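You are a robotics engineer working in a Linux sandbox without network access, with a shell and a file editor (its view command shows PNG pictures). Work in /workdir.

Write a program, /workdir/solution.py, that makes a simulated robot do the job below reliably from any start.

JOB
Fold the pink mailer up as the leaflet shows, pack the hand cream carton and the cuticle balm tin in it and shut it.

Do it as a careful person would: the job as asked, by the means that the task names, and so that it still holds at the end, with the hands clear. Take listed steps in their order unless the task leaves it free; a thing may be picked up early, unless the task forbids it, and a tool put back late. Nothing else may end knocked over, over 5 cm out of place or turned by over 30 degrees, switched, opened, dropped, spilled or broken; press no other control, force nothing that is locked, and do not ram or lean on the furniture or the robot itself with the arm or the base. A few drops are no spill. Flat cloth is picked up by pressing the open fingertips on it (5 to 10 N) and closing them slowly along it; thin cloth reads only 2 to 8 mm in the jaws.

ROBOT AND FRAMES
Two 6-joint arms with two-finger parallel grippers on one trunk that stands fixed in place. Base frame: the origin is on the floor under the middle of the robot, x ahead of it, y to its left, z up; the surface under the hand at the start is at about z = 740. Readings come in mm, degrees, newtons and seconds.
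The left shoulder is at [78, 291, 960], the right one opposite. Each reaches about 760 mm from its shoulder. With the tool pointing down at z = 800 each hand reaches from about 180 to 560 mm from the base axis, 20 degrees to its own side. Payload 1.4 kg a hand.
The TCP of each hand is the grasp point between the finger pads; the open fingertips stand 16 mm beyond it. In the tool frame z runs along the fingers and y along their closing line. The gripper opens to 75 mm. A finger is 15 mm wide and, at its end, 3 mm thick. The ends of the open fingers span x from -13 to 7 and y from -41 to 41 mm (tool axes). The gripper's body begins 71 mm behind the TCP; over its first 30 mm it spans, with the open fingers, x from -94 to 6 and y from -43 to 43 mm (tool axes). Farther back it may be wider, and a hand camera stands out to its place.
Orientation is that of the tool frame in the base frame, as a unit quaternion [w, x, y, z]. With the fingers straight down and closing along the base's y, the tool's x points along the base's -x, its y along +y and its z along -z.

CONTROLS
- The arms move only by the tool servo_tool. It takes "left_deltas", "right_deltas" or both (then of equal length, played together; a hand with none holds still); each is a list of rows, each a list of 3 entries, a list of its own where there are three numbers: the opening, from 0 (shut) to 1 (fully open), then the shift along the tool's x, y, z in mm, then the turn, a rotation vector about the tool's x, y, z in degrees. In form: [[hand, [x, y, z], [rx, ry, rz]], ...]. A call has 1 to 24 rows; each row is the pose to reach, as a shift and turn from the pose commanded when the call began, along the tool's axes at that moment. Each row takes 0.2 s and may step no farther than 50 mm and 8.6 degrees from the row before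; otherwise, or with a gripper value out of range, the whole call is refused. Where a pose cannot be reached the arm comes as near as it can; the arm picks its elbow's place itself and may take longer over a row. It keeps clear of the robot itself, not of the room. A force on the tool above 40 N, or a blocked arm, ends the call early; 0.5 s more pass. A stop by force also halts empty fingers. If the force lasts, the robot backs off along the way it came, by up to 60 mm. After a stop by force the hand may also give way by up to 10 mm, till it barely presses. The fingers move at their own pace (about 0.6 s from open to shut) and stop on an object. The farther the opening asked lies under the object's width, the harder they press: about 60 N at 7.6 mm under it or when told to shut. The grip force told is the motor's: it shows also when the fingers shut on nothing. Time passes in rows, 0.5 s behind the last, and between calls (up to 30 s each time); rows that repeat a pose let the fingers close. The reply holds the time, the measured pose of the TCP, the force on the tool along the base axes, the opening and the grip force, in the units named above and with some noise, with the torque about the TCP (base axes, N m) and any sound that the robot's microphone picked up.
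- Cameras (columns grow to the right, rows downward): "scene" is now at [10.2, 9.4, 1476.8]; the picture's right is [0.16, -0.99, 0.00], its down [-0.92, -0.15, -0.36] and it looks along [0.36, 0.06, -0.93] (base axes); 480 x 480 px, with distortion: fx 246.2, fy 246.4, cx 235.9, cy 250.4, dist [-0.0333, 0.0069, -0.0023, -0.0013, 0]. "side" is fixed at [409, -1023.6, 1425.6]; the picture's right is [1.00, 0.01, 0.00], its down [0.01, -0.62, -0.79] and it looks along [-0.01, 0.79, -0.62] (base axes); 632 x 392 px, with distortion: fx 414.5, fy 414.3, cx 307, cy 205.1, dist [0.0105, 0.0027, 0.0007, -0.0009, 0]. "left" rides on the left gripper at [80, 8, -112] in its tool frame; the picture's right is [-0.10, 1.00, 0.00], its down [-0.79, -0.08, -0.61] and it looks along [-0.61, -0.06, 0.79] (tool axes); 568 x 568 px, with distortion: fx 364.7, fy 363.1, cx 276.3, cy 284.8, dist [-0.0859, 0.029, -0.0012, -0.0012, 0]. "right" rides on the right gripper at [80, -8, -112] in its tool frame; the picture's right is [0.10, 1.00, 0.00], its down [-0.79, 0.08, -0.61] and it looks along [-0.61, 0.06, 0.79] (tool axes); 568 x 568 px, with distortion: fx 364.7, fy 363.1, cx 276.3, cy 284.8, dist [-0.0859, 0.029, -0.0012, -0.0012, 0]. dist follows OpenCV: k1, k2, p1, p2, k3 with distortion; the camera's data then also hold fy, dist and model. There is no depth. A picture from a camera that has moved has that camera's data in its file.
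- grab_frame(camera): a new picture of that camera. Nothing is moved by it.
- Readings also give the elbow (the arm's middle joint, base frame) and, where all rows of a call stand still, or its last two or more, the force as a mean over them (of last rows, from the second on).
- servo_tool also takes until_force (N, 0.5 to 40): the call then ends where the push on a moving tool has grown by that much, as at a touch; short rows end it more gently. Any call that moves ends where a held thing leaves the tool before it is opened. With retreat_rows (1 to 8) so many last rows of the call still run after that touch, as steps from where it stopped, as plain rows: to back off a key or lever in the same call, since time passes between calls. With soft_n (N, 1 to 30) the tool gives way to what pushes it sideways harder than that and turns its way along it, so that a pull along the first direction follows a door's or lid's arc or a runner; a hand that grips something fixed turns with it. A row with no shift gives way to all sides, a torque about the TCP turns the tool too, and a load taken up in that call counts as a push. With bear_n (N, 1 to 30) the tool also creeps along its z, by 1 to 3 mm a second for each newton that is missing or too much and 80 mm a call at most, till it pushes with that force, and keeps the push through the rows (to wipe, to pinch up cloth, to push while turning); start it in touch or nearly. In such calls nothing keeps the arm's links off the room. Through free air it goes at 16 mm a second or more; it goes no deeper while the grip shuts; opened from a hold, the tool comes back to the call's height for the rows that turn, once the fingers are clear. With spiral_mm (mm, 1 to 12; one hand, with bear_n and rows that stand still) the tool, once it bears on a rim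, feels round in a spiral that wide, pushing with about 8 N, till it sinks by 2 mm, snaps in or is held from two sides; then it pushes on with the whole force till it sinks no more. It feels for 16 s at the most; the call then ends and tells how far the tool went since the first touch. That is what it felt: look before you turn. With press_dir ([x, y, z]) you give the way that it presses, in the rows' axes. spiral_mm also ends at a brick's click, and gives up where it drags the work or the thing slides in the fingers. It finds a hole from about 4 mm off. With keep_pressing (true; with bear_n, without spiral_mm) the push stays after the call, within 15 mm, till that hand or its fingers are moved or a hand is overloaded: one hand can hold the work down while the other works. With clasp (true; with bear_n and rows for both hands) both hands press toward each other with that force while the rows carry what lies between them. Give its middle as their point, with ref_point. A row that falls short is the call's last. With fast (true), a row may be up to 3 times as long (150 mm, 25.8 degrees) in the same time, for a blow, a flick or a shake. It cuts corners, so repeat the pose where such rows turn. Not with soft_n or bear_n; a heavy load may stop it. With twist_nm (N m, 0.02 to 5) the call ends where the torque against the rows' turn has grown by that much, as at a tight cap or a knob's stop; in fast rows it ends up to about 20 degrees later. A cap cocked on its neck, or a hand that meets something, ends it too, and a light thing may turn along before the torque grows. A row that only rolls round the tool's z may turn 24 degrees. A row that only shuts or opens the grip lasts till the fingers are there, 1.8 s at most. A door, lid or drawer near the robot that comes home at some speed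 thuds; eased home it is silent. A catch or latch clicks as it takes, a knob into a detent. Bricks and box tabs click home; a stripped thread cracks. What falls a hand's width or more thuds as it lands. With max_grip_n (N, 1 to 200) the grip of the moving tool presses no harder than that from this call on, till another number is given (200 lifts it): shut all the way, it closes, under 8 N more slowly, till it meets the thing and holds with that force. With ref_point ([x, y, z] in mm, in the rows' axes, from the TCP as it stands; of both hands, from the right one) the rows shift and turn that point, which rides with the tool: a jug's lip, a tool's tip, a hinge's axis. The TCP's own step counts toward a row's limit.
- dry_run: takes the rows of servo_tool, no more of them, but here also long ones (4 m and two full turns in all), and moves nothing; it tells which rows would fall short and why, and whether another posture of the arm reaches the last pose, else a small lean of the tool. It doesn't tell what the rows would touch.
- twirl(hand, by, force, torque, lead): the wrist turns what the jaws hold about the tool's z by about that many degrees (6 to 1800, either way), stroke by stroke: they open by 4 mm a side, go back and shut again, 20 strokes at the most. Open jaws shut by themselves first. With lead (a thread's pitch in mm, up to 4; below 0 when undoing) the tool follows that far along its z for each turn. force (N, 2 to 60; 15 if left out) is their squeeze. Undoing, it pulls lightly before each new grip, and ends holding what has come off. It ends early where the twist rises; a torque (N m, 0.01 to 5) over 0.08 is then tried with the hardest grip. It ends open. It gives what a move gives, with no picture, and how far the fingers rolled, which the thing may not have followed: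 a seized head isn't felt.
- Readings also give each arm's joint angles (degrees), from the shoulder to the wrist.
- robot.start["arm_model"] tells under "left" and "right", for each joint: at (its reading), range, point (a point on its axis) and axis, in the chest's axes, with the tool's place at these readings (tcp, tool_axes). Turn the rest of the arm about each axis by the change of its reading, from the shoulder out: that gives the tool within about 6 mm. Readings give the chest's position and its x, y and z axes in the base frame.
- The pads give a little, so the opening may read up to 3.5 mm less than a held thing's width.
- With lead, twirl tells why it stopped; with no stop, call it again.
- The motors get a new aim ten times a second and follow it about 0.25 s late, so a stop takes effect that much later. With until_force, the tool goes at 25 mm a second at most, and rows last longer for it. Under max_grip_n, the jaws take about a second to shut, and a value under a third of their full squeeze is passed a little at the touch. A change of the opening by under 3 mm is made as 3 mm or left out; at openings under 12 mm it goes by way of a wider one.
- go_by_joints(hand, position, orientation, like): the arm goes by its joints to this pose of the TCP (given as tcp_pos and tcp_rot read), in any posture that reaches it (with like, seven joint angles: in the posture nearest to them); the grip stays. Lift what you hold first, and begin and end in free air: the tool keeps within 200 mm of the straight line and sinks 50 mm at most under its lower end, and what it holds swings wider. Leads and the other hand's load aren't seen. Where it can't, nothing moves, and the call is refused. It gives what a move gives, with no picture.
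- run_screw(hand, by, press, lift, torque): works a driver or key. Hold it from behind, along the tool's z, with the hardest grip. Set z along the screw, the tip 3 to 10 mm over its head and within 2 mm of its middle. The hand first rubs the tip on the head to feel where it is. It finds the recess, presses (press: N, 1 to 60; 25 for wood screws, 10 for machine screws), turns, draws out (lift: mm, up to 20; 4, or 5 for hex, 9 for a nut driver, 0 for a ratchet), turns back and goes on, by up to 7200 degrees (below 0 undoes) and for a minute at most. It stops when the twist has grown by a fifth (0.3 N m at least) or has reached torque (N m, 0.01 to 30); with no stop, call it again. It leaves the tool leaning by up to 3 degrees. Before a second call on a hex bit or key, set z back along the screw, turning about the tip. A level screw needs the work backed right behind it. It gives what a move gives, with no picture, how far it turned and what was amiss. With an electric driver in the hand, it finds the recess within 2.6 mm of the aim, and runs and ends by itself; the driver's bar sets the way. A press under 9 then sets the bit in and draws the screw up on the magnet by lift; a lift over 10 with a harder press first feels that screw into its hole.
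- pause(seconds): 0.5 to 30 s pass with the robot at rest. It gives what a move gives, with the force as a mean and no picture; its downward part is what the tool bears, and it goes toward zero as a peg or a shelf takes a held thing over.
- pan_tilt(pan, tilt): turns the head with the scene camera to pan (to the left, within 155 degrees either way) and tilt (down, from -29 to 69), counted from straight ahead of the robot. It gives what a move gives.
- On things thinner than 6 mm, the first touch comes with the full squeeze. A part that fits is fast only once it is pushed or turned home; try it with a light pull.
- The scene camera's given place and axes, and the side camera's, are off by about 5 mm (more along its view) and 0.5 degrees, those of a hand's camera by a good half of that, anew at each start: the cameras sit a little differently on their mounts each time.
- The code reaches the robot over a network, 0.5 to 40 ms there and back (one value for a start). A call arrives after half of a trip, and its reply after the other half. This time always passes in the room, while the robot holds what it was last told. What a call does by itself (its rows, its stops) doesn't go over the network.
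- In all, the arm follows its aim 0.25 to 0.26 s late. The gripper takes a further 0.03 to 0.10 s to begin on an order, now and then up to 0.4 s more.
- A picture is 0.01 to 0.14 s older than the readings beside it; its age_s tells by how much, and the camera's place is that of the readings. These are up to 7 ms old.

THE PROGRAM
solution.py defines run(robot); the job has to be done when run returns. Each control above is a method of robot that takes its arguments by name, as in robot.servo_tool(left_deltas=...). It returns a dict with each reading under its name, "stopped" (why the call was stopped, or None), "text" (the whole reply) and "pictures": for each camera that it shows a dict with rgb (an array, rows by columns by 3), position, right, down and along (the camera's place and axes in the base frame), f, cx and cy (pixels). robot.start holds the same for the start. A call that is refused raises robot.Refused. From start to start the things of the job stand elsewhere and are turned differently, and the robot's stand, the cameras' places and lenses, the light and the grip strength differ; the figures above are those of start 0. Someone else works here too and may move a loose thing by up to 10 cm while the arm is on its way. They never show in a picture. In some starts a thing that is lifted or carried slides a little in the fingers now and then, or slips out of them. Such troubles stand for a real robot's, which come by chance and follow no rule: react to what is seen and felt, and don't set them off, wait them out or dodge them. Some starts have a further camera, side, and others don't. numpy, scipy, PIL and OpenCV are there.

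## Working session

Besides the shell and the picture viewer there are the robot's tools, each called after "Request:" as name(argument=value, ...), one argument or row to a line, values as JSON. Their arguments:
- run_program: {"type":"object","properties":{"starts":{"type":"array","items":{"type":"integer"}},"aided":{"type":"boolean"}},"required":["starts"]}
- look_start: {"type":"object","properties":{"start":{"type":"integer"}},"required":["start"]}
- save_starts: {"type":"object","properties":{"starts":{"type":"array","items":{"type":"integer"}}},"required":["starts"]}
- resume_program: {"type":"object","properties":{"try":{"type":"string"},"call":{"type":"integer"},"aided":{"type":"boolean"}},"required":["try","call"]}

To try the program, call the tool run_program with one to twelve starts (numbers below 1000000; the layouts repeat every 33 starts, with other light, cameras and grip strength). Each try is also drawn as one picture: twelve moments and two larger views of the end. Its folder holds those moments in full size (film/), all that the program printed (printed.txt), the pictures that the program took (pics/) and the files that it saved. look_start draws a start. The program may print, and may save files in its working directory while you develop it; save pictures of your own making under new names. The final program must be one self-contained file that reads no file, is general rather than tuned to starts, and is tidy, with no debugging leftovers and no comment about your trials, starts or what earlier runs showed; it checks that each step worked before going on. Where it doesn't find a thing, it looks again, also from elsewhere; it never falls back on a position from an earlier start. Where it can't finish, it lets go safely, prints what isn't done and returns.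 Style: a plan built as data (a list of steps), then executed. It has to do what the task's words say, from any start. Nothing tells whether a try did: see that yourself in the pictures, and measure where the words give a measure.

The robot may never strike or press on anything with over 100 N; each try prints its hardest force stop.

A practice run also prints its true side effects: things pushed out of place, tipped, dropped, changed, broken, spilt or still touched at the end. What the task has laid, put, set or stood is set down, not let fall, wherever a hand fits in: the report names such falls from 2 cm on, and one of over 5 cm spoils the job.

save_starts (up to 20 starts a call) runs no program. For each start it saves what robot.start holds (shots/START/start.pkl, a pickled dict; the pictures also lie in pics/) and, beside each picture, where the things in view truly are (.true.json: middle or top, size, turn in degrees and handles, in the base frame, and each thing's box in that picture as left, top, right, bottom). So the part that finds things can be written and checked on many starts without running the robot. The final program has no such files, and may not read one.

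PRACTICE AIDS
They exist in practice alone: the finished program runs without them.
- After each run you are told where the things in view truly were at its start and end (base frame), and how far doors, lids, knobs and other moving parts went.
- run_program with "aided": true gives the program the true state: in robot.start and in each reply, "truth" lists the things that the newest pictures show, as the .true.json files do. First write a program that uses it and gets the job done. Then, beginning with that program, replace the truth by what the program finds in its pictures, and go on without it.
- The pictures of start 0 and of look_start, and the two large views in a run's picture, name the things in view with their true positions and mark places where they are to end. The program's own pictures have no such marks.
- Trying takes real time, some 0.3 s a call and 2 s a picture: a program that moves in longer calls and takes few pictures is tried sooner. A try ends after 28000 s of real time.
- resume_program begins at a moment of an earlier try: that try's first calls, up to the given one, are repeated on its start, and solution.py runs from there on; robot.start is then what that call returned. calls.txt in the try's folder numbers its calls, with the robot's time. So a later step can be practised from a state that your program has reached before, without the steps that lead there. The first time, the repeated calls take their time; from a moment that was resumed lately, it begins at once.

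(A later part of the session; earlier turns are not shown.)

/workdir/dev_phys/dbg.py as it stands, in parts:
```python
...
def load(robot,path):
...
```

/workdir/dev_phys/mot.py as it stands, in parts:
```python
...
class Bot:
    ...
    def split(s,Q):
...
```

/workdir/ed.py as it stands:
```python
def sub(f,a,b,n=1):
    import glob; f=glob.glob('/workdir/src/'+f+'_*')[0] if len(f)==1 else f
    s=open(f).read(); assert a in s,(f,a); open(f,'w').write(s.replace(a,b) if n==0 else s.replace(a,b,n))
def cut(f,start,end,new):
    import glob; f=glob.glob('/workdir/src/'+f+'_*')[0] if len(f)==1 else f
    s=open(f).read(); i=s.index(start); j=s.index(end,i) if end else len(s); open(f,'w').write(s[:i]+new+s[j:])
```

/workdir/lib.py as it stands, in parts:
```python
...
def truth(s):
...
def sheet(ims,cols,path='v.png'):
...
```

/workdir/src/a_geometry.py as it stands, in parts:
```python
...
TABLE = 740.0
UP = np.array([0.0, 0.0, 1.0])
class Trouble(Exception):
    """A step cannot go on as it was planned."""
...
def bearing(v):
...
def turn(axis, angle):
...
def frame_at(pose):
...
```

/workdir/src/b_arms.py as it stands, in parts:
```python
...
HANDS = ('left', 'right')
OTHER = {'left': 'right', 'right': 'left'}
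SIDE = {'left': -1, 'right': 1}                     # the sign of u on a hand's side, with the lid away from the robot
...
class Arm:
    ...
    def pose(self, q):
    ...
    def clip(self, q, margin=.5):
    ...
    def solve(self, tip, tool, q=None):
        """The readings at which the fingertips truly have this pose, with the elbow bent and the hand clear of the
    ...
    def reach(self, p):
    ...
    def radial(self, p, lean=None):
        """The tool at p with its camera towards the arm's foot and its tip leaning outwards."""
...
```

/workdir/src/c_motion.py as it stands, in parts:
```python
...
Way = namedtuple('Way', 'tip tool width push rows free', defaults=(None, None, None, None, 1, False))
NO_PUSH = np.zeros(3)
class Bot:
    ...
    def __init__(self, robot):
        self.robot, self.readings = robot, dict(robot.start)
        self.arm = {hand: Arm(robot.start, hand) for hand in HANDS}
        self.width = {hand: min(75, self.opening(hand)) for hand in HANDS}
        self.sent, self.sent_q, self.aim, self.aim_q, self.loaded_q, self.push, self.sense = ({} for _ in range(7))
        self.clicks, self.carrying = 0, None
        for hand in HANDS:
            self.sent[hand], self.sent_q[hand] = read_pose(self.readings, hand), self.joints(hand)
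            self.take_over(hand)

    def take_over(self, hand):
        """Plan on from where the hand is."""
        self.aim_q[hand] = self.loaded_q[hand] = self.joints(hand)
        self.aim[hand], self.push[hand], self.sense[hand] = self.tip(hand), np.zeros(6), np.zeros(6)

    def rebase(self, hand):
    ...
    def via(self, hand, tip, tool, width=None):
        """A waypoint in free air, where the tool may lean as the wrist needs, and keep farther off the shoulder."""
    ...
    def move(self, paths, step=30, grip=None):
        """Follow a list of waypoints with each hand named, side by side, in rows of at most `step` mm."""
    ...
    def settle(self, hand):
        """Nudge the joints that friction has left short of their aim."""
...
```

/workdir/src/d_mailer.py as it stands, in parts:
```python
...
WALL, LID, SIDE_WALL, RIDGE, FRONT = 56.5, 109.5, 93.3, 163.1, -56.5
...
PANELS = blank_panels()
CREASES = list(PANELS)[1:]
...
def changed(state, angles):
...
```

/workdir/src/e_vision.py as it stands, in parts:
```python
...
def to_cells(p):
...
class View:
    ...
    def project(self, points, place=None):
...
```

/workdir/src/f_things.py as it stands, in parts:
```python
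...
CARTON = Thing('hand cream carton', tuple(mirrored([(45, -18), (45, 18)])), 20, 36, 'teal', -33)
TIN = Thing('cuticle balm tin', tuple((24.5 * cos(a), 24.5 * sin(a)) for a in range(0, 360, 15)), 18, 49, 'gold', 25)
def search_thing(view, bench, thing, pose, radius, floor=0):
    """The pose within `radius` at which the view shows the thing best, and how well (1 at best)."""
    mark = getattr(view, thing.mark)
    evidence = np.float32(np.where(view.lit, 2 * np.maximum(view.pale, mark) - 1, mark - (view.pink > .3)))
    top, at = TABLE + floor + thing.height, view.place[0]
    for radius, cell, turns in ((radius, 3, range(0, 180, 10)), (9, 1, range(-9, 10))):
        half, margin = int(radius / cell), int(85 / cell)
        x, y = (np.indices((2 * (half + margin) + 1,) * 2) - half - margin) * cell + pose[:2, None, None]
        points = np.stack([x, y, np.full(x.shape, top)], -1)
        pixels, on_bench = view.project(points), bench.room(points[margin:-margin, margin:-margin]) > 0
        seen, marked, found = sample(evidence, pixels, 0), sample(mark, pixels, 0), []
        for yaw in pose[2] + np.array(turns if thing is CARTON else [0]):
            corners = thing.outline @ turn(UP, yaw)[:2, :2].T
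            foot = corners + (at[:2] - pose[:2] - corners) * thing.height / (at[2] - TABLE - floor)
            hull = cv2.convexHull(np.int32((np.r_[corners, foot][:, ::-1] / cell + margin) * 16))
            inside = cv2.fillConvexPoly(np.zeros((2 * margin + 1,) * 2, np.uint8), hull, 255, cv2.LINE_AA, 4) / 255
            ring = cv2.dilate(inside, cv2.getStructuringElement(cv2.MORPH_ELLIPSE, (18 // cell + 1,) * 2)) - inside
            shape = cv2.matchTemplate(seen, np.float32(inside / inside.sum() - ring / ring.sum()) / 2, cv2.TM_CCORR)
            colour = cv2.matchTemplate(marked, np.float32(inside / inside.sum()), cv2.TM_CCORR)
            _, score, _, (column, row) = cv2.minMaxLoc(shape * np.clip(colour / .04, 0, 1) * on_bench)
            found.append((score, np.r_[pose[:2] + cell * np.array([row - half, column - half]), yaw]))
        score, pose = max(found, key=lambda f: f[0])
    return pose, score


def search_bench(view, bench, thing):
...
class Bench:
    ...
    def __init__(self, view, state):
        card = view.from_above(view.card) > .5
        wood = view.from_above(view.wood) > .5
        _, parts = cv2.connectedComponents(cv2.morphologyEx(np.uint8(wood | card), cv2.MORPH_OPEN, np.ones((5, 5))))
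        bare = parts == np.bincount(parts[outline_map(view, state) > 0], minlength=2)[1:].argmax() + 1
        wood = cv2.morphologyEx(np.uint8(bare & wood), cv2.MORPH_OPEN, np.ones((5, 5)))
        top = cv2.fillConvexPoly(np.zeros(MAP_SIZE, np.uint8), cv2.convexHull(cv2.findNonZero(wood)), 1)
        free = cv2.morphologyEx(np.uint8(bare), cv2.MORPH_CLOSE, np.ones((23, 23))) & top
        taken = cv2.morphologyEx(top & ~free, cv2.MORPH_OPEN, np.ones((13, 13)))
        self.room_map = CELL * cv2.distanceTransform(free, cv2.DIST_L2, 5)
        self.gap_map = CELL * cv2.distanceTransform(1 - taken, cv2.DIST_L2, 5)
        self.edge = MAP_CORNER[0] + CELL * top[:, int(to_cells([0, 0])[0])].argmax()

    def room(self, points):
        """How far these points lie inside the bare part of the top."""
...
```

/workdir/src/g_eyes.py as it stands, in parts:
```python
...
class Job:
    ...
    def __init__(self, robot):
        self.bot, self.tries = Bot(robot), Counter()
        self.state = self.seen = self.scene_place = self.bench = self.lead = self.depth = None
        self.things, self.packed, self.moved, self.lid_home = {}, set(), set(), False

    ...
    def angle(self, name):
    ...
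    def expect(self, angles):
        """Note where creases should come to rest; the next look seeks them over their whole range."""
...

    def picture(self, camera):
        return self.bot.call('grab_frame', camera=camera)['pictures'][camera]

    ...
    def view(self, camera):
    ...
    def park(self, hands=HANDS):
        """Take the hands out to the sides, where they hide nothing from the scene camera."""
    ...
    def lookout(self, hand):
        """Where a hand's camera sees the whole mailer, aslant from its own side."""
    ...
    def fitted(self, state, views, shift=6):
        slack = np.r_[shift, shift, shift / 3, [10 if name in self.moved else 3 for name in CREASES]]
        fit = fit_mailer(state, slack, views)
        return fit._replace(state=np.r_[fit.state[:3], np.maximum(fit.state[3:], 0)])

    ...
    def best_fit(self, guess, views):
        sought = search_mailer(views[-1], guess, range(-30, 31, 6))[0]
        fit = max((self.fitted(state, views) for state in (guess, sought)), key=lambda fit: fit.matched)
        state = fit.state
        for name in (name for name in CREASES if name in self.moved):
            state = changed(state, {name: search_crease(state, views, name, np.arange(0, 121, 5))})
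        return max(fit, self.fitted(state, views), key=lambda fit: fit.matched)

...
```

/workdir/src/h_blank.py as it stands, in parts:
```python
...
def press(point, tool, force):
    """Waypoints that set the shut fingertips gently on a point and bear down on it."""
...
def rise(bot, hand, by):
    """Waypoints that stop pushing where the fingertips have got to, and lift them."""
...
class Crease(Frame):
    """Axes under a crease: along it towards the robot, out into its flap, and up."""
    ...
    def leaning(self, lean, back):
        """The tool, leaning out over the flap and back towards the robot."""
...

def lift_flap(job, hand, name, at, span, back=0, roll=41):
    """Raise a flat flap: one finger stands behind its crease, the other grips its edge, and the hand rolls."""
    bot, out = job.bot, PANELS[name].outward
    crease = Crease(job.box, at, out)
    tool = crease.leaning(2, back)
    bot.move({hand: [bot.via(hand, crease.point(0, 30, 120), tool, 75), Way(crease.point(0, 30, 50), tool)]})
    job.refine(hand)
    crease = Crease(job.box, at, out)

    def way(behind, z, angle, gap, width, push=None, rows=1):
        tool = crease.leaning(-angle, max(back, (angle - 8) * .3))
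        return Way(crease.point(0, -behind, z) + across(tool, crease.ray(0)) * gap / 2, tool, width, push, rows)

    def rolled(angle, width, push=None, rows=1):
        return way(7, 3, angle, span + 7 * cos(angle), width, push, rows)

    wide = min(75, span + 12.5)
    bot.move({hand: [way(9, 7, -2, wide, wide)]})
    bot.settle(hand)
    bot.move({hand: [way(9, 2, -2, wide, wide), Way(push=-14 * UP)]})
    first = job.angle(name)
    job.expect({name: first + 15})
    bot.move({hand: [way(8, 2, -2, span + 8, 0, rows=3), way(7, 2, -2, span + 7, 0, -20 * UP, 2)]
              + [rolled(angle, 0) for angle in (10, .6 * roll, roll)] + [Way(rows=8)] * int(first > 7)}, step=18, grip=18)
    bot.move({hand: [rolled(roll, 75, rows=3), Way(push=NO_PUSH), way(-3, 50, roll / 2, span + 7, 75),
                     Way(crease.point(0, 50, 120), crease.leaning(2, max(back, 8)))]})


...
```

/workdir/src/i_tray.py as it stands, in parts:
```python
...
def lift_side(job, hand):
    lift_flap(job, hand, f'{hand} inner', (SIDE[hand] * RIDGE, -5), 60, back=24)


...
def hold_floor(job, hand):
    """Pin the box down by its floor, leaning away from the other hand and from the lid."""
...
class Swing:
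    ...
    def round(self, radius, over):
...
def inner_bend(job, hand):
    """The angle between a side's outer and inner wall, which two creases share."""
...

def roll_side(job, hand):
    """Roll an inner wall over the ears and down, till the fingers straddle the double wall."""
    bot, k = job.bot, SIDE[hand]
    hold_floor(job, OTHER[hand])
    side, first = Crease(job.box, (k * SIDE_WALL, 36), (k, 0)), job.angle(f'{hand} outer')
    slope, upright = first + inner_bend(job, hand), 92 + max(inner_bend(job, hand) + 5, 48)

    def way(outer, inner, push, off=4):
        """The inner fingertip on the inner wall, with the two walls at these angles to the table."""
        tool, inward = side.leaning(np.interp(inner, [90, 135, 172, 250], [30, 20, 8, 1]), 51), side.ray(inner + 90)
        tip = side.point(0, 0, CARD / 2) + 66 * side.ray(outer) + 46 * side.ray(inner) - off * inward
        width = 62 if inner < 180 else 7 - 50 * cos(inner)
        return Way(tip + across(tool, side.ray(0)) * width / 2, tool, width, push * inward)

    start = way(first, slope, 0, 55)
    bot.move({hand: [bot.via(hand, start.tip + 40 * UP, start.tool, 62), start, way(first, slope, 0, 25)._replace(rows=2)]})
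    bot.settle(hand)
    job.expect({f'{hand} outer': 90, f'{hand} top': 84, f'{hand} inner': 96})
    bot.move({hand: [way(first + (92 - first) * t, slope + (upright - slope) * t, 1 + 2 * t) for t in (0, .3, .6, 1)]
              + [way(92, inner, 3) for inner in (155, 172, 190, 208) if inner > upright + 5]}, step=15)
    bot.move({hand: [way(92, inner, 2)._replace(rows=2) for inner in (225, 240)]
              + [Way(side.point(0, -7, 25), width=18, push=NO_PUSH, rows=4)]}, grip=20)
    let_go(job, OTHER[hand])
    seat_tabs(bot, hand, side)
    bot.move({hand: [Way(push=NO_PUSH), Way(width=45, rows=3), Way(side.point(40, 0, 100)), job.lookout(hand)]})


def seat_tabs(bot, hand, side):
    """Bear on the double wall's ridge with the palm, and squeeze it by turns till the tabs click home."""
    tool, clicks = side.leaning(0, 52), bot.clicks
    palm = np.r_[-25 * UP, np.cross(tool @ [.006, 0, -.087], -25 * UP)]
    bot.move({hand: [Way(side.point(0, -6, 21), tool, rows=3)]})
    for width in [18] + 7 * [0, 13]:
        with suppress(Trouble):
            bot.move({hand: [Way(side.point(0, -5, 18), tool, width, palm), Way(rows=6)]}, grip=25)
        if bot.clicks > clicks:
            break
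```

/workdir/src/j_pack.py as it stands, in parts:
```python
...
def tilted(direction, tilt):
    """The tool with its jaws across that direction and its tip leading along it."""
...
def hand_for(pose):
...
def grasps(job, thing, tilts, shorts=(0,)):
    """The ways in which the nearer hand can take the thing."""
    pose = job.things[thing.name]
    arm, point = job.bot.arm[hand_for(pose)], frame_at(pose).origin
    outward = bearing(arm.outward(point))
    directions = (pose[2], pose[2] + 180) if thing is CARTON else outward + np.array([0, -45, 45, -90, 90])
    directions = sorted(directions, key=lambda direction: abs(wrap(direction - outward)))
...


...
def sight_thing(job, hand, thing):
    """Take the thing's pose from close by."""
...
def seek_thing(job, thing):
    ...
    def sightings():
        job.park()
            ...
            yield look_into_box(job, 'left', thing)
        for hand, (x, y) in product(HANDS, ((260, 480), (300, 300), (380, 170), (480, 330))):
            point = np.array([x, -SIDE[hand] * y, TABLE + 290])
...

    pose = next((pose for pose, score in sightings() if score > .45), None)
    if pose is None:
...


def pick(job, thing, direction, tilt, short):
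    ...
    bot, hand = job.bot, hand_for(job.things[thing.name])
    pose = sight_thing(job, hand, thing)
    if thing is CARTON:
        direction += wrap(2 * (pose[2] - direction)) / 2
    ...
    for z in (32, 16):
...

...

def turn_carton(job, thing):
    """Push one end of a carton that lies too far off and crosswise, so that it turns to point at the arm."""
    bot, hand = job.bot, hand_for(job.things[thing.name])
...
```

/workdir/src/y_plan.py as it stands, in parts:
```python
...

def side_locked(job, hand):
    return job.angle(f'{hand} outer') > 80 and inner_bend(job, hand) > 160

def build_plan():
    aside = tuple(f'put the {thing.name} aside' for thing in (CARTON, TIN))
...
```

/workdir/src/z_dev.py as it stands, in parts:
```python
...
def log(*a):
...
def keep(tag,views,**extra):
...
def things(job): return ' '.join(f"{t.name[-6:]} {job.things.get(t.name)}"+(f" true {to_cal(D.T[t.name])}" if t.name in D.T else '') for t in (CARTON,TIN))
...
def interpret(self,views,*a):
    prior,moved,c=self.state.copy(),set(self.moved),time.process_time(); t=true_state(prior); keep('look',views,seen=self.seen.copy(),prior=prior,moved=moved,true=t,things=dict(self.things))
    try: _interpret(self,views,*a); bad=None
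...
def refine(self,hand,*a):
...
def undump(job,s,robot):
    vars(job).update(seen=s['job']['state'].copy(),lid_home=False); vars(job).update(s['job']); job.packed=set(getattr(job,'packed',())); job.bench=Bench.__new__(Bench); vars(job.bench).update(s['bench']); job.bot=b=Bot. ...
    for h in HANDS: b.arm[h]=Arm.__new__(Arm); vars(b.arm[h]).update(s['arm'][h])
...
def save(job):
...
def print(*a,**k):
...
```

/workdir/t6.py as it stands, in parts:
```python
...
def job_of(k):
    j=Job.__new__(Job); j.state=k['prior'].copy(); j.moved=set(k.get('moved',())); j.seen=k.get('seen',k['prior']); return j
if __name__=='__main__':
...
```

```bash
cd /workdir; cat > lg.sh <<'EOF'
#!/bin/bash
# lg.sh RUN[_startS] [from-pattern] [to-pattern] : compact logs
for d in $(ls -d runs/$1 runs/$1_start* 2>/dev/null); do echo "== $d"; python3 - $d/log.txt "${2:-STEP}" "${3:-XXXX}" <<'P'
import sys,re
on=False; out=''; last={}
def brief(m):
    n,v,e=m.group(1),int(m.group(3)),m.group(4)
    if n in last and abs(last[n]-v)<4 and (not e or abs(int(e[1:-1]))<6): return ''
    last[n]=v; return m.group(0)
for l in open(sys.argv[1]):
    l=l.rstrip(); on=on or re.search(sys.argv[2],l)
    if not on: continue
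    if re.search(sys.argv[3],l): break
    if 'refine' in l:
        m=re.search(r'err \[(.*)\]',l)
        if m and max(abs(float(x)) for x in m.group(1).split())<3.5: continue
    if '  thing ' in l:
        m=re.search(r'thing (.*) \[.*\] (\S+) err \[(.*)\]',l)
        if m: e=[float(x) for x in m.group(3).split()]; l=f'{m.group(1)[-3:]}{m.group(2)}/{(e[0]**2+e[1]**2)**.5:.0f}'
    if '  !! ' in l: l=re.sub(r'\(the readings are.*|; the commanded pose.*|approached as far as the arm can: |the force on the tool passed its limit at |stopped in ','',l)
    if 'PRINT' in l:
        if 'stopped in row' in l: continue
        l=l[:130]
    if 'STEP' in l: out+='\n'+re.sub(r'\b(the|STEP|and) | t=\d+','',l)+':'
    elif ' look ' in l:
        l=re.sub(r' (\w+)([=~])(-?\d+)(\([-+]\d+\))?',brief,l); m=re.search(r' err\[(.*?)\]',l)
        if m and max(abs(float(x)) for x in m.group(1).split())<2.5: l=l.replace(m.group(0),'')
        l=re.sub(r'\[([^\]]*)\]',lambda m:'['+' '.join(f'{float(x):.0f}' for x in m.group(1).split())+']',l)
        out+=re.sub(r'\s+',' ',re.sub(r'^\d+\s+look \S+s',' ',l))
    else: out+=('\n' if '>' in l else ' ')+re.sub(r'\s+',' ',l)[:220].replace('[ ','[')
print(out)
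P
done
EOF
for s in 0 29 7 1; do ./lg.sh 080_start$s STEP "turn the box"; done; ./lg.sh 080_start17; ./lg.sh 080_start32; ./lg.sh 080_start27 | head -5;  ./lg.sh 080_start4 | head -3
```

```text
== runs/080_start0

0 find blank calibrate: 25 !! ["left hand out of reach, row 9 (row 9: the arm would meet the robot's body; short by 4.0 mm and 1.0 degrees)"] ton0.55/14 tin0.69/6 66 offset [3.7 -4.3 -0.8] 66 blank [297.7 48.7 320.2] edge 188.0 lead right carton [219 353 21] true [213. 353. -161.8] lm tin [425 -265 0] true [429.1 -267.2 10.2] [298 49 320]
72 put hand cream carton aside: ton0.72/2 ton0.96/2 [298 49 320]
95 put cuticle balm tin aside: tin0.90/5 109 !! ['row 3 (right hand): 40 N  [298 49 320]
120 put cuticle balm tin aside: tin0.90/6 tin0.90/6 [298 49 320]
149 lay blank sideways: 153 !! ['row 7 (right hand): 40 N  [363 -39 348]
167 lay blank sideways: [391 -67 358]
177 lift front wall: [391 -66 358] front=14
192 lift front wall: 200 !! ['row 15 (right hand): 40 N  [387 -63 359] front=23
211 lift tuck flap: [387 -66 359] tuck=16
223 lift tuck flap: [387 -66 359] tuck=32
236 raise back wall: 241 !! ['row 1 (right hand): 40 N  [387 -66 359]
255 raise back wall: [387 -65 359] back=38 tuck=23(+3)
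273 fold front back wall up: 275 refine right [0.2 -2. 0.2] err [-1.3 -4. 0.2] [388 -57 361] err[-3 -1 -1] front=83 back=83
== runs/080_start29

0 find blank calibrate: ton0.75/19 tin0.68/10 65 offset [12.8 -7.7 -0.8] 65 blank [441.8 90.3 280.2] edge 216.0 lead right carton [597 354 95] true [597.6 355.1 94.2] lm tin [351 -164 0] true [350. -167.4 -153.8] [442 90 280]
71 put hand cream carton aside: ton0.96/1 ton0.74/2 [442 90 280]
87 put hand cream carton aside: ton0.96/1 ton0.96/1 [442 90 280]
117 put cuticle balm tin aside: tin0.88/1 tin0.88/2 [442 90 280]
146 lay blank sideways: [349 -46 339]
157 lay blank sideways: [374 -63 353]
167 lift front wall: [373 -61 353] front=16
183 lift front wall: [373 -62 354] front=35
199 lift tuck flap: [373 -63 354] tuck=17
211 lift tuck flap: [373 -61 354] tuck=33
225 raise back wall: [373 -60 353] back=37 tuck=24
240 fold front back wall up: [375 -54 354] front=83 back=83
== runs/080_start7

0 find blank calibrate: ton0.77/8 tin0.68/8 64 offset [7.9 -0.4 0.5] 64 blank [466.9 -76.4 25.5] edge 308.0 lead right carton [709 195 -4] true [706.5 197.8 177.5] lm tin [593 -234 0] true [594.4 -235.2 -20.5] [467 -76 26]
70 put hand cream carton aside: ton0.94/4 ton0.97/3 [467 -76 26]
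98 put cuticle balm tin aside: tin0.86/2 tin0.88/2 [467 -76 26]
127 lay blank sideways: [445 -69 12]
137 lay blank sideways: [418 -69 4]
147 lift front wall: [417 -65 4] front=19
163 lift front wall: 169 !! ['row 3 (right hand): 40 N  [417 -64 4] front=38
180 lift tuck flap: [417 -66 4] tuck=16
192 lift tuck flap: [417 -67 4] tuck=35
204 raise back wall: [417 -66 4] back=38 tuck=22(+3)
219 fold front back wall up: [415 -59 4] front=83 back=82
== runs/080_start1

0 find blank calibrate: ton0.76/9 tin0.63/9 66 offset [-6.4 -2.8 -0.3] 66 blank [382.6 51.2 266.7] edge 200.0 lead right carton [623 227 0] true [624.5 229.1 0.7] lm tin [433 -331 0] true [433.8 -334. 107.7] [383 51 267]
72 put hand cream carton aside: ton0.95/3 ton0.96/2 [383 51 267]
103 lay blank sideways: [386 -58 353]
114 lay blank sideways: [389 -66 357]
124 lift front wall: [389 -65 357] front=21
140 lift front wall: [389 -65 356] front=42
156 lift tuck flap: [389 -67 357] tuck=16
171 lift tuck flap: [389 -66 357] tuck=35
183 raise back wall: [389 -65 357] back=37 tuck=24
201 fold front back wall up: [390 -60 357] front=82 back=83
== runs/080_start17

0 find blank calibrate: ton0.78/10 tin0.71/5 65 offset [5.4 -2. 0.2] 65 blank [467.4 -72. 116.2] edge 188.0 lead left carton [398 364 142] true [393.2 365.8 140.2] lm tin [328 -373 0] true [329.2 -376.4 11.2] [467 -72 116]
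71 put cuticle balm tin aside: tin0.86/2 tin0.87/5 [467 -72 116]
98 lay blank sideways: 102 !! ['row 8 (left hand): 40 N  [474 -41 141]
116 lay blank sideways: [417 62 174]
127 lay blank sideways: [403 63 177]
137 lift front wall: 142 !! ['row 14 (left hand): the held thing left the tool 143 !! ['stopped (left hand): the held thing left the tool [403 60 177] front=12
152 lift front wall: [402 59 177] front=31
164 lift tuck flap: [402 60 177] tuck=20
176 lift tuck flap: [401 59 177] tuck=39
190 raise back wall: [401 58 177] back=37 tuck=24(+3)
205 fold front back wall up: [402 52 177] front=83 back=83
224 turn box to face robot: [419 6 255] back~78
235 turn box to face robot: [422 -1 270] LI=0(+3) RI=-0(+3)
245 lift left side: [422 -1 270] LI=20
260 lift left side: 266 !! ['row 12 (left hand): 40 N  [424 -2 270]
277 lift right side: [425 -1 270] RI=19
293 lift right side: [425 -4 270] RI=35
307 fold left ears in: [425 -4 270] front~77 back~66 LFE=88 LBE=86
332 fold right ears in: [425 -4 269] RFE=87 RBE=86
357 set walls upright: [426 -3 269] front~84 back~83
376 raise left side: [427 -1 269] LO=50
395 raise right side: [427 -2 269] RO=50 RI=23
419 roll left side in: 429 !! ['row 9 (left hand): the held thing left the tool 444 !! ['heard: click, click'] [428 3 266] front~88 back~88 LBE=90(-3) LO=90 LT=90(-16) LI=89(+28) RO=46
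452 roll right side in: 466 !! ['row 2 (right hand): the held thing left the tool 472 !! ['heard: click, click'] [428 -1 269] LT=90(-16) LI=90(+28) RBE=90(-3) RO=90 RT=92(-3) RI=88(+8)
480 pack hand cream carton: ton0.97/4 ton0.90/2 [428 -1 269] LT=90(-17) LI=90(+30) RI=88(+8)
513 pack cuticle balm tin: tin0.86/4 526 !! ['row 3 (right hand): 40 N  [428 -1 269] LT=90(-17) LI=90(+30) RI=88(+8)
537 pack cuticle balm tin: tin0.86/4 tin0.76/1 [428 -1 269] LT=90(-18) LI=90(+30) RI=88(+8)
569 fold left wing: [429 -0 268] LW=98 LT=90(-17) LI=90(+29) RBE~86 RI=88(+9)
590 fold right wing: [431 -2 268] LT=89(-17) LI=90(+30) RBE=90(-3) RW=96 RI=88(+8)
613 fold tuck flap: [431 -1 269] lid~3 tuck=63 LT=89(-17) LI=90(+30) RI=88(+9)
634 bend lid forwards: [431 -1 269] back~92 lid~38 LT=89(-16) LI=90(+30) RI=88(+8)
651 shut lid: [431 -0 269] lid~93 tuck~90 LT=89(-17) LI=91(+30) RI=88(+8) 675 END
== runs/080_start32

0 find blank calibrate: ton0.82/3 tin0.72/7 65 offset [1.4 3.9 0.3] 65 blank [425.4 -29.1 279.3] edge 208.0 lead right carton [511 251 2] true [509.8 252.4 -177.7] lm tin [549 -319 0] true [549. -320.4 -138.7] [425 -29 279]
71 put hand cream carton aside: ton0.96/1 ton0.96/1 [425 -29 279]
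96 put cuticle balm tin aside: tin0.88/2 tin0.90/3 [425 -29 279]
119 lay blank sideways: [390 -53 353]
130 lift front wall: [390 -48 353] front=17
142 lay blank sideways: [393 -63 357]
152 lift front wall: [392 -61 357] front=34
166 lift tuck flap: [391 -64 358] tuck=19
182 lift tuck flap: [390 -64 358] tuck=38
198 raise back wall: [391 -63 358] back=38 tuck=24
214 fold front back wall up: [391 -57 358] front=83 back=83
233 turn box to face robot: [413 -10 285]
244 turn box to face robot: [421 2 270] LI=-0(+3) RI=-0(+3)
254 lift left side: [422 2 270] LI=21
270 lift left side: [423 2 270] back~79 LI=37
284 lift right side: [423 4 270] RI=18
296 lift right side: [424 5 270] RI=35
309 fold left ears in: [424 5 270] front~77 back~66 LFE=87 LBE=87
334 fold right ears in: [425 4 270] RFE=90 RBE=85
359 set walls upright: [425 4 270] front~84 back~82
377 raise left side: [425 5 270] LO=50 LI=23
398 raise right side: [426 4 270] RO=50 RI=23
415 roll left side in: 428 !! ['row 1 (left hand): the held thing left the tool 437 !! ['heard: click, click'] [428 5 268] front~88 back~88 LO=90 LT=84(-16) LI=96(-14) RO=46
445 roll left side in: [418 53 258] LT=89(-16) LI=90(+10)
485 roll right side in: 500 !! ['row 6 (right hand): the held thing left the tool 513 !! ['heard: click, click'] [419 49 261] tuck~29 LT=88(-17) LI=91(+9) RBE=90(-7) RO=90 RT=92(-4) RI=88(+8)
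521 pack hand cream carton: ton0.96/3 ton0.79/6 [420 48 261] LT=88(-19) LI=91(+10) RBE=90(-9) RI=88(+8)
552 pack cuticle balm tin: tin0.89/2 tin0.70/1 [420 48 261] LT=88(-21) LI=91(+10) RBE=90(-9) RI=88(+8)
581 fold left wing: [421 49 261] tuck=23 LW=94 LT=88(-20) LI=91(+10) RBE~81 RI=88(+8)
603 fold right wing: [421 49 261] LT=89(-21) LI=91(+11) RBE=90(-9) RW=97 RI=88(+7)
624 fold tuck flap: [421 49 261] tuck=67 LT=89(-21) LI=91(+10) RBE=90(-8) RI=88(+7)
645 bend lid forwards: [421 50 261] back~92 lid~38 LT=89(-21) LI=91(+10) RBE=90(-7) RI=88(+7)
664 shut lid: [421 50 261] lid~86 tuck~89 LT=88(-20) LI=91(+10) RBE=90(-7) RI=88(+7) 686 END
== runs/080_start27

0 find blank calibrate: ton0.73/11 tin0.68/9 65 offset [-0.2 -7.7 -1.4] 65 blank [510.8 -24.7 40.6] edge 300.0 lead right carton [708 231 72] true [712.2 229.4 -109.4] lm tin [643 -327 0] true [640.3 -331. -42.4] [511 -25 41]
71 put hand cream carton aside: ton0.94/5 ton0.76/2 [511 -25 41]
86 put hand cream carton aside: 86 PRINT put the hand cream carton aside: the hand cream carton is out of reach [511 -25 41]
== runs/080_start4

0 find blank calibrate: ton0.29/49 tin0.66/10 66 offset [-4.1 -3. -1.3] 66 blank [277.9 22. 240.7] edge 188.0 lead left carton None true [224.8 317.3 92.7] lm tin [401 -254 0] true [400.5 -258. -0.3] [278 22 241]
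```

```bash
cd /workdir; ls runs/080_start0 | grep -v "^k0\|^s0" ; sed -n '107,112p;151,155p' runs/080_start0/calls.txt | cut -c1-420; cat runs/080_start0/push.txt | head -20
```

```text
calls.txt
film
film.png
log.txt
pics
printed.txt
push.txt
solution.py
107 148.6 s servo_tool
108 149.3 s servo_tool
109 150.4 s servo_tool
110 151.2 s go_by_joints
111 151.9 s go_by_joints
112 153.5 s servo_tool
151 197.3 s grab_frame
152 202.9 s servo_tool
153 204.9 s servo_tool
154 205.6 s go_by_joints
155 206.3 s go_by_joints
152 left - rows 24 cmd 106 moved 71 lag 59 10 F 9 [ 0.8  3.1  2.3  4.5 -1.7  0.6]
152 right - rows 24 cmd 178 moved 144 lag 35 6 F 10 [-1.2  2.2  0.3 -7.7  3.5 -0.7]
153 left S rows 7 cmd 21 moved 7 lag 66 12 F 0 [ 1.7  2.4  2.5  6.5 -3.8  0.8]
153 right S rows 7 cmd 61 moved 57 lag 40 7 F 1 [-1.1  3.6 -0.2 -9.5  3.2 -0.6]
170 left - rows 20 cmd 98 moved 73 lag 31 5 F 9 [ 1.   2.3  1.9  0.  -3.   0.7]
170 right - rows 20 cmd 115 moved 96 lag 21 4 F 6 [-1.   1.2  1.3 -2.   3.8 -0.6]
185 right - rows 14 cmd 72 moved 28 lag 61 10 F 15 [  0.2   4.5   1.  -12.2  -5.    3.2]
200 right S rows 22 cmd 72 moved 20 lag 75 9 F 3 [ 3.1  8.6 -3.3 -9.1 -2.7  8.1]
216 left - rows 14 cmd 60 moved 24 lag 68 12 F 20 [  0.8   4.9   0.8 -12.5  -7.6   3.7]
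229 left - rows 22 cmd 60 moved 23 lag 68 12 F 22 [  0.9   4.9   0.6 -11.8  -8.    4.1]
239 right - rows 11 cmd 158 moved 105 lag 73 14 F 17 [ 0.2  4.7  2.1  4.7  9.2 -2.6]
241 left S rows 17 cmd 279 moved 3 lag 275 56 F 1 [ 55.2 -10.1 -61.3  75.4  68.5  32.9]
258 right - rows 11 cmd 158 moved 106 lag 73 14 F 17 [ 0.1  4.7  2.   4.7  9.2 -2.9]
264 left - rows 17 cmd 279 moved 262 lag 17 3 F 8 [ 0.6  0.3 -1.5 -1.6 -1.   1.2]
276 left - rows 18 cmd 240 moved 196 lag 61 9 F 14 [ 0.2  4.9  2.1  1.7  2.2 -0.8]
278 right - rows 19 cmd 109 moved 110 lag 40 7 F 13 [ 0.8  3.2  0.9  0.1  7.  -2. ]
281 left - rows 17 cmd 145 moved 141 lag 33 4 F 14 [ 1.9  3.3 -0.  -0.   3.1 -0.1]
314 left - rows 4 cmd 60 moved 2 lag 64 11 F 19 [ 0.2  4.8  2.7  3.3  0.1 -0.1]
315 left - rows 13 cmd 64 moved 26 lag 69 12 F 25 [  0.4   5.6   1.4  -6.8 -11.7   2.9]
329 right - rows 4 cmd 80 moved 4 lag 71 12 F 21 [-0.3  5.2  2.5  4.7  0.7 -0.6]
```

```bash
cd /workdir; grep -m14 "thing" runs/080_start4/log.txt | cut -c1-90; python3 - <<'EOF'
import glob
from PIL import Image
fs=sorted(glob.glob('runs/080_start4/pics/*.png')); print([f.split('/')[-1][:-4] for f in fs[30:52]])
sc=[f for f in fs if 'scene' in f]; i=fs.index(sc[4]); sel=[sc[0],sc[2]]+fs[i+1:i+5]; print(sel)
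W=Image.new('RGB',(1500,1000))
for k,f in enumerate(sel): W.paste(Image.open(f).resize((500,500)),(k%3*500,k//3*500))
W.save('v.png')
EOF
```

```text
66   thing carton [229 271  96] 0.29 err [  7. -48.   2.]
66   thing lm tin [ 401 -254    0] 0.66 err [-10.  -2.  -1.]
74   thing carton [229 271  95] 0.29 err [  4.2 -46.3   2.3]
76   thing carton [609 657  84] 0.00 err [384.2 339.7  -8.7]
79   thing carton [634 657  16] 0.01 err [409.2 339.7 -76.7]
82   thing carton [-207 -657   -9] 0.00 err [-431.8 -974.3 -101.7]
85   thing carton [705 639 141] -0.00 err [480.2 321.7  48.3]
88   thing carton [ 591 -639   56] 0.00 err [ 366.2 -956.3  -36.7]
91   thing carton [ 621 -657   71] 0.01 err [ 396.2 -974.3  -21.7]
94   thing carton [656 657   3] 0.08 err [431.2 339.7 -89.7]
97   thing carton [ 629 -654  119] 0.01 err [ 404.2 -971.3   26.3]
106   thing carton [229 271  95] 0.28 err [  4.2 -46.3   2.3]
108   thing carton [612 657  93] 0.00 err [387.2 339.7   0.3]
111   thing carton [663 657 169] 0.00 err [438.2 339.7  76.3]
['071_right', '073_right', '076_right', '080_scene', '083_left', '084_right', '085_scene', '090_scene', '092_left', '095_left', '099_left', '103_left', '106_right', '110_right', '114_right', '117_right', '121_left', '122_right', '123_scene', '127_scene', '129_left', '132_left']
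['runs/080_start4/pics/000_scene.png', 'runs/080_start4/pics/080_scene.png', 'runs/080_start4/pics/092_left.png', 'runs/080_start4/pics/095_left.png', 'runs/080_start4/pics/099_left.png', 'runs/080_start4/pics/103_left.png']
```

View /workdir/v.png

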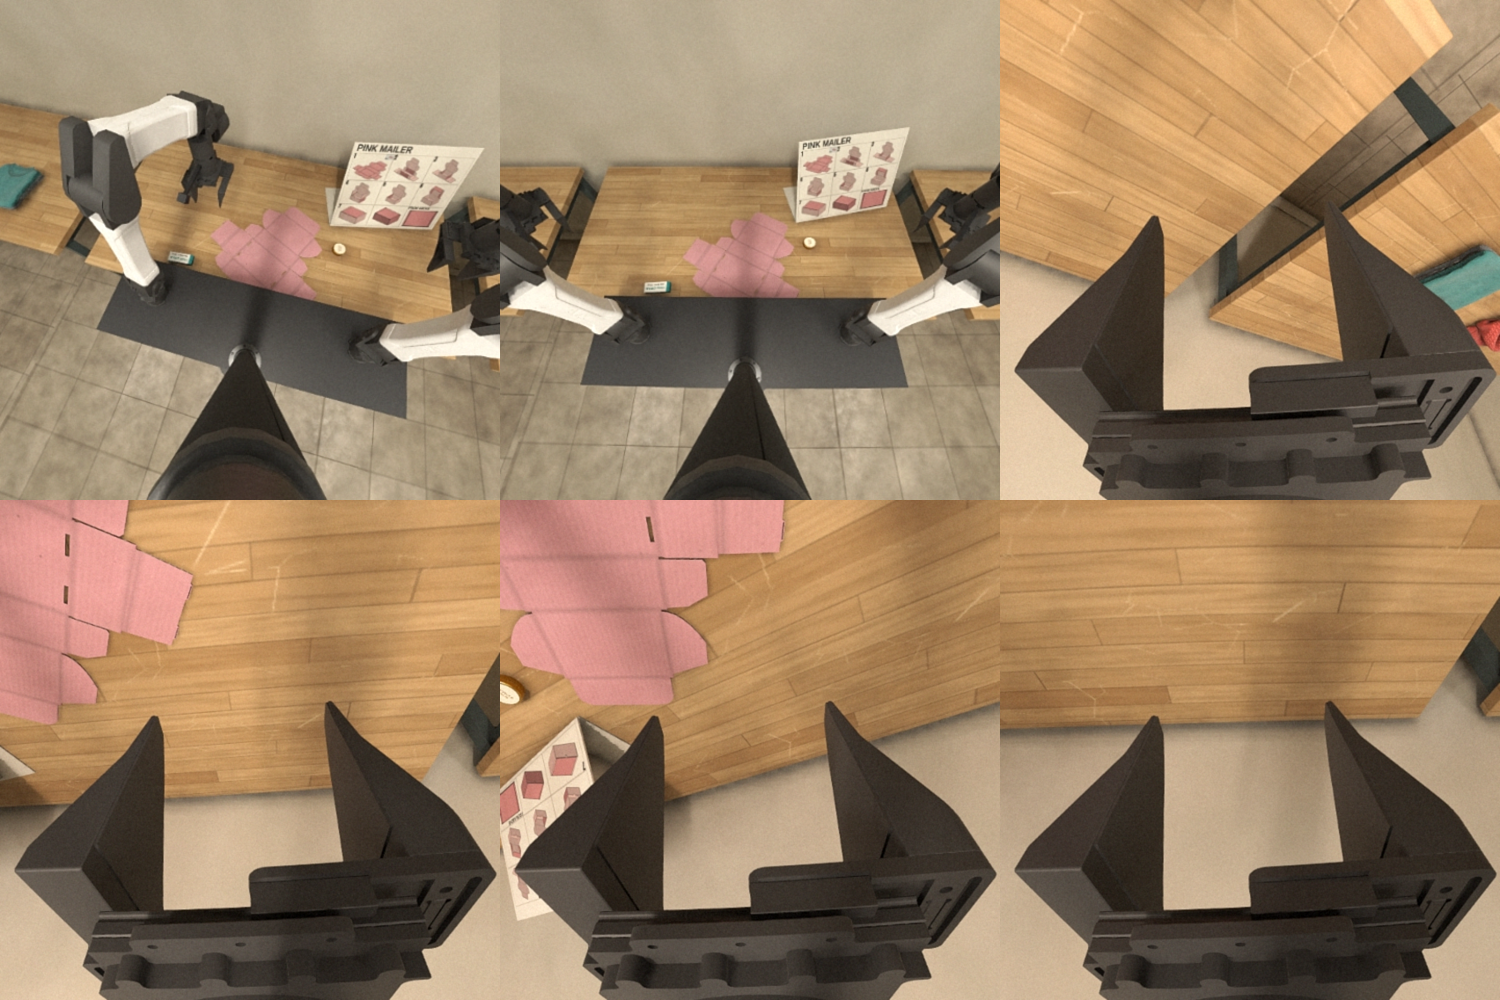

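```bash
cd /workdir; cat > t5.py <<'EOF'
exec(open('lib.py').read())
import gzip
ims=[]
for s in (4,0,27):
    st=pickle.load(gzip.open(sorted(glob.glob(f'runs/080_start{s}/s0*.gz'))[0])); b=st['bench']
    im=np.dstack([np.clip(b['room_map']*3+60*(b['room_map']>0),0,255),np.clip(b['gap_map'],0,255),0*b['gap_map']]).astype(np.uint8)
    for t in (CARTON,TIN): cv2.circle(im,tuple(np.int32(to_cells(truth(s)[t.name]['centre']))),3,(255,255,255),-1)
    ims.append(im[::-1,::-1])
sheet(ims,3)
EOF
python3 t5.py
```

```text
(no output)
```

View /workdir/v.png

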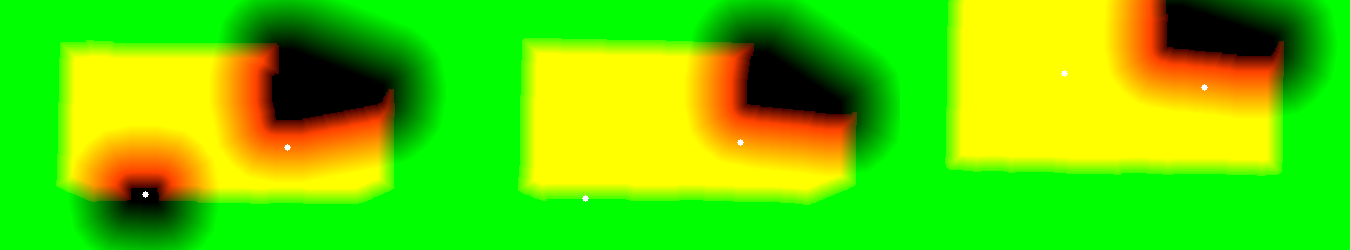

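```bash
cd /workdir; cat > p.py <<'EOF'
exec(open('ed.py').read())
sub('f',"cv2.morphologyEx(np.uint8(bare), cv2.MORPH_CLOSE","cv2.morphologyEx(np.uint8(bare | (top == 0)), cv2.MORPH_CLOSE")
sub('f',"        pixels, on_bench = view.project(points), bench.room(points[margin:-margin, margin:-margin]) > 0\n",
"        pixels, places = view.project(points), points[margin:-margin, margin:-margin]\n        on_bench = bench.room(places) + bench.room(places + [40, 0, 0]) > 0      # the robot may hide the near edge\n")
cut('j',"        for hand, (x, y) in product(HANDS, ((260","    pose = next(","""        for hand in HANDS:
            for y, roll in product((480, 260), (0, 85, -85)):
                point = np.array([350, -SIDE[hand] * y, TABLE + 270])
                tool = job.bot.arm[hand].radial(point, 0) @ turn(UP, roll)
                job.bot.move({hand: [job.bot.via(hand, point, tool, 75)]})
                yield search_bench(job.view(hand), job.bench, thing)
            job.park([hand])

""")
cut('j',"def turn_carton(","    pose = sight_thing(job, hand, thing)\n    askew",'''def far_reaching(arm, point):
    """The tool, tilted no more than the arm needs to bring the fingertips to that point."""
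    for tilt in (35, 45, 50, 55, 10, -20):
        tool = tilted(bearing(arm.outward(point)), tilt)
        if arm.solve(point + 5 * arm.outward(point), tool) is not None:
            return tool
    raise Trouble(f'{point.round()} is out of reach')


def draw_nearer(job, thing):
    """Slide a thing that lies too far off towards the arm, under the fingertips."""
    bot, hand = job.bot, hand_for(job.things[thing.name])
    top = frame_at(sight_thing(job, hand, thing)).point(0, 0, thing.height)
    tool, out = far_reaching(bot.arm[hand], top), bot.arm[hand].outward(top)
    bot.move({hand: [bot.via(hand, top + 50 * UP, tool, 0), Way(top + 6 * out + 25 * UP, tool)]})
    del job.things[thing.name]
    bot.settle(hand)
    bot.move({hand: press(top + 6 * out + 4 * UP, tool, 5) + [Way(top - 55 * out + 4 * UP, push=-5 * UP - 3 * out)]},
             step=15)
    bot.move({hand: rise(bot, hand, 60)})


def turn_carton(job, thing):
    """Push one end of a carton that lies crosswise, so that it turns to point at the arm."""
    bot, hand = job.bot, hand_for(job.things[thing.name])
    arm, point = bot.arm[hand], frame_at(job.things[thing.name]).origin
    outward, tool = bearing(arm.outward(point)), far_reaching(arm, point + 48 * arm.outward(point) + 11 * UP)
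''')
sub('j',"""        turn_carton(job, thing)
        return seek_thing""","""        pose = job.things[thing.name]
        far = job.bot.arm[hand_for(pose)].reach(frame_at(pose).origin) > 630
        (turn_carton if thing is CARTON and not far else draw_nearer)(job, thing)
        return seek_thing""")
# lifts
cut('h',"def lift_flap(","    bot, out = job.bot, PANELS",'''def lift_flap(job, hand, name, at, span, back=0, again=41):
    """Raise a flat flap: one finger stands behind its crease, the other grips its edge, and the hand rolls.
    A flap that is already a little raised is rolled by `again` and held, with the jaws kept from shutting on it."""
''')
cut('h',"    job.expect({name: first + 15})","    bot.move({hand: [rolled(roll, 75","""    roll, grip, rest = (again, span - 6, 8) if first > 7 else (41, 0, 1)
    job.expect({name: first + 15})
    bot.move({hand: [way(8, 2, -2, span + 8, grip, rows=3), way(7, 2, -2, span + 7, grip, -20 * UP, 2),
                     rolled(10, grip), rolled(.6 * roll, grip), rolled(roll, grip)] + [Way()] * (rest - 1)}, step=18, grip=18)
""")
sub('h',"roll, grip, rest = (again, span - 6, 8) if first > 7 else (41, 0, 1)","roll, grip, rest = (again, span - 6, 8) if first > 7 else (41, 0, 0)")
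sub('h',"[Way()] * (rest - 1)","[Way()] * rest")
sub('i',"60, back=24)","60, back=24, again=34)")
# locking
cut('i',"def roll_side(","    def way(outer",'''def roll_side(job, hand):
    """Roll an inner wall over the ears and down, and press it till its tabs click into the floor."""
    bot, clicks = job.bot, job.bot.clicks
    try:
        if job.angle(f'{hand} outer') + inner_bend(job, hand) < 215:
            side = roll_over(job, hand)
        else:
            side = straddle(job, hand)
        seat_tabs(bot, hand, side, clicks)
    finally:
        if bot.clicks > clicks:
            job.fix({f'{hand} top': 86, f'{hand} inner': 94, f'{hand} front ear': 90, f'{hand} back ear': 90})
    bot.move({hand: [Way(push=NO_PUSH), Way(width=45, rows=3), Way(side.point(40, 0, 100)), job.lookout(hand)]})


def side_locked(job, hand):
    return f'{hand} inner' in job.fixed and job.angle(f'{hand} outer') > 80


def straddle(job, hand):
    """Bring the fingers down on both sides of a double wall that is rolled over but has not clicked."""
    bot, k = job.bot, SIDE[hand]
    side = Crease(job.box, (k * SIDE_WALL, 36), (k, 0))
    bot.move({hand: [bot.via(hand, side.point(40, 0, 110), side.leaning(0, 52), 65)]})
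    job.refine(hand)
    side = Crease(job.box, (k * SIDE_WALL, 36), (k, 0))
    job.expect({f'{hand} outer': 90, f'{hand} top': 84, f'{hand} inner': 96})
    bot.move({hand: [Way(side.point(10, -14, 75), side.leaning(0, 52)), Way(side.point(0, -14, 27))]}, step=15)
    bot.move({hand: [Way(side.point(0, -7, 25), width=18, rows=5)]}, grip=20)
    return side


def roll_over(job, hand):
    """Push an inner wall over and down with one finger, till the fingers straddle the double wall."""
    bot, k = job.bot, SIDE[hand]
    hold_floor(job, OTHER[hand])
    side, first = Crease(job.box, (k * SIDE_WALL, 36), (k, 0)), job.angle(f'{hand} outer')
    slope, upright = first + inner_bend(job, hand), 92 + max(inner_bend(job, hand) + 5, 48)

''')
cut('i',"    seat_tabs(bot, hand, side)\n    bot.move({hand: [Way(push=NO_PUSH), Way(width=45","    \"\"\"Bear on the double","    return side\n\n\ndef seat_tabs(bot, hand, side, clicks):\n")
sub('i',"    tool, clicks = side.leaning(0, 52), bot.clicks\n","    tool = side.leaning(0, 52)\n")
sub('i',"        if bot.clicks > clicks:\n            break","        if bot.clicks > clicks + 1:\n            break")
cut('y',"def side_locked(","def build_plan","")
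sub('g',"        self.things, self.packed, self.moved, self.lid_home = {}, set(), set(), False","        self.things, self.packed, self.lid_home = {}, set(), False\n        self.moved, self.fixed = set(), set()")
sub('g',"    def picture(self",'''    def fix(self, angles):
        """Note creases that are held at these angles from now on."""
        self.state, self.seen = changed(self.state, angles), changed(self.seen, angles)
        self.fixed |= set(angles)

    def picture(self''')
sub('g',"[10 if name in self.moved else 3 for name in CREASES]]","[0 if name in self.fixed else 10 if name in self.moved else 3\n                                                 for name in CREASES]]")
sub('g',"        for name in (name for name in CREASES if name in self.moved):","        for name in (name for name in CREASES if name in self.moved - self.fixed):")
sub('z',"vars(job).update(seen=s['job']['state'].copy(),lid_home=False)","vars(job).update(seen=s['job']['state'].copy(),lid_home=False,fixed=set())")
sub('t6.py',"j.seen=k.get","j.fixed=k.get('fixed',set()); j.seen=k.get")
sub('z',"keep('look',views,seen=","keep('look',views,fixed=set(self.fixed),seen=")
EOF
python3 p.py; grep -n "click" fk.py fake.py | head; sed -n '/^def roll_side/,$p' src/i_tray.py | tail -32
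```

```text
    def way(outer, inner, push, off=4):
        """The inner fingertip on the inner wall, with the two walls at these angles to the table."""
        tool, inward = side.leaning(np.interp(inner, [90, 135, 172, 250], [30, 20, 8, 1]), 51), side.ray(inner + 90)
        tip = side.point(0, 0, CARD / 2) + 66 * side.ray(outer) + 46 * side.ray(inner) - off * inward
        width = 62 if inner < 180 else 7 - 50 * cos(inner)
        return Way(tip + across(tool, side.ray(0)) * width / 2, tool, width, push * inward)

    start = way(first, slope, 0, 55)
    bot.move({hand: [bot.via(hand, start.tip + 40 * UP, start.tool, 62), start, way(first, slope, 0, 25)._replace(rows=2)]})
    bot.settle(hand)
    job.expect({f'{hand} outer': 90, f'{hand} top': 84, f'{hand} inner': 96})
    bot.move({hand: [way(first + (92 - first) * t, slope + (upright - slope) * t, 1 + 2 * t) for t in (0, .3, .6, 1)]
              + [way(92, inner, 3) for inner in (155, 172, 190, 208) if inner > upright + 5]}, step=15)
    bot.move({hand: [way(92, inner, 2)._replace(rows=2) for inner in (225, 240)]
              + [Way(side.point(0, -7, 25), width=18, push=NO_PUSH, rows=4)]}, grip=20)
    let_go(job, OTHER[hand])
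    return side


def seat_tabs(bot, hand, side, clicks):
    """Bear on the double wall's ridge with the palm, and squeeze it by turns till the tabs click home."""
    tool = side.leaning(0, 52)
    palm = np.r_[-25 * UP, np.cross(tool @ [.006, 0, -.087], -25 * UP)]
    bot.move({hand: [Way(side.point(0, -6, 21), tool, rows=3)]})
    for width in [18] + 7 * [0, 13]:
        with suppress(Trouble):
            bot.move({hand: [Way(side.point(0, -5, 18), tool, width, palm), Way(rows=6)]}, grip=25)
        if bot.clicks > clicks + 1:
            break
```

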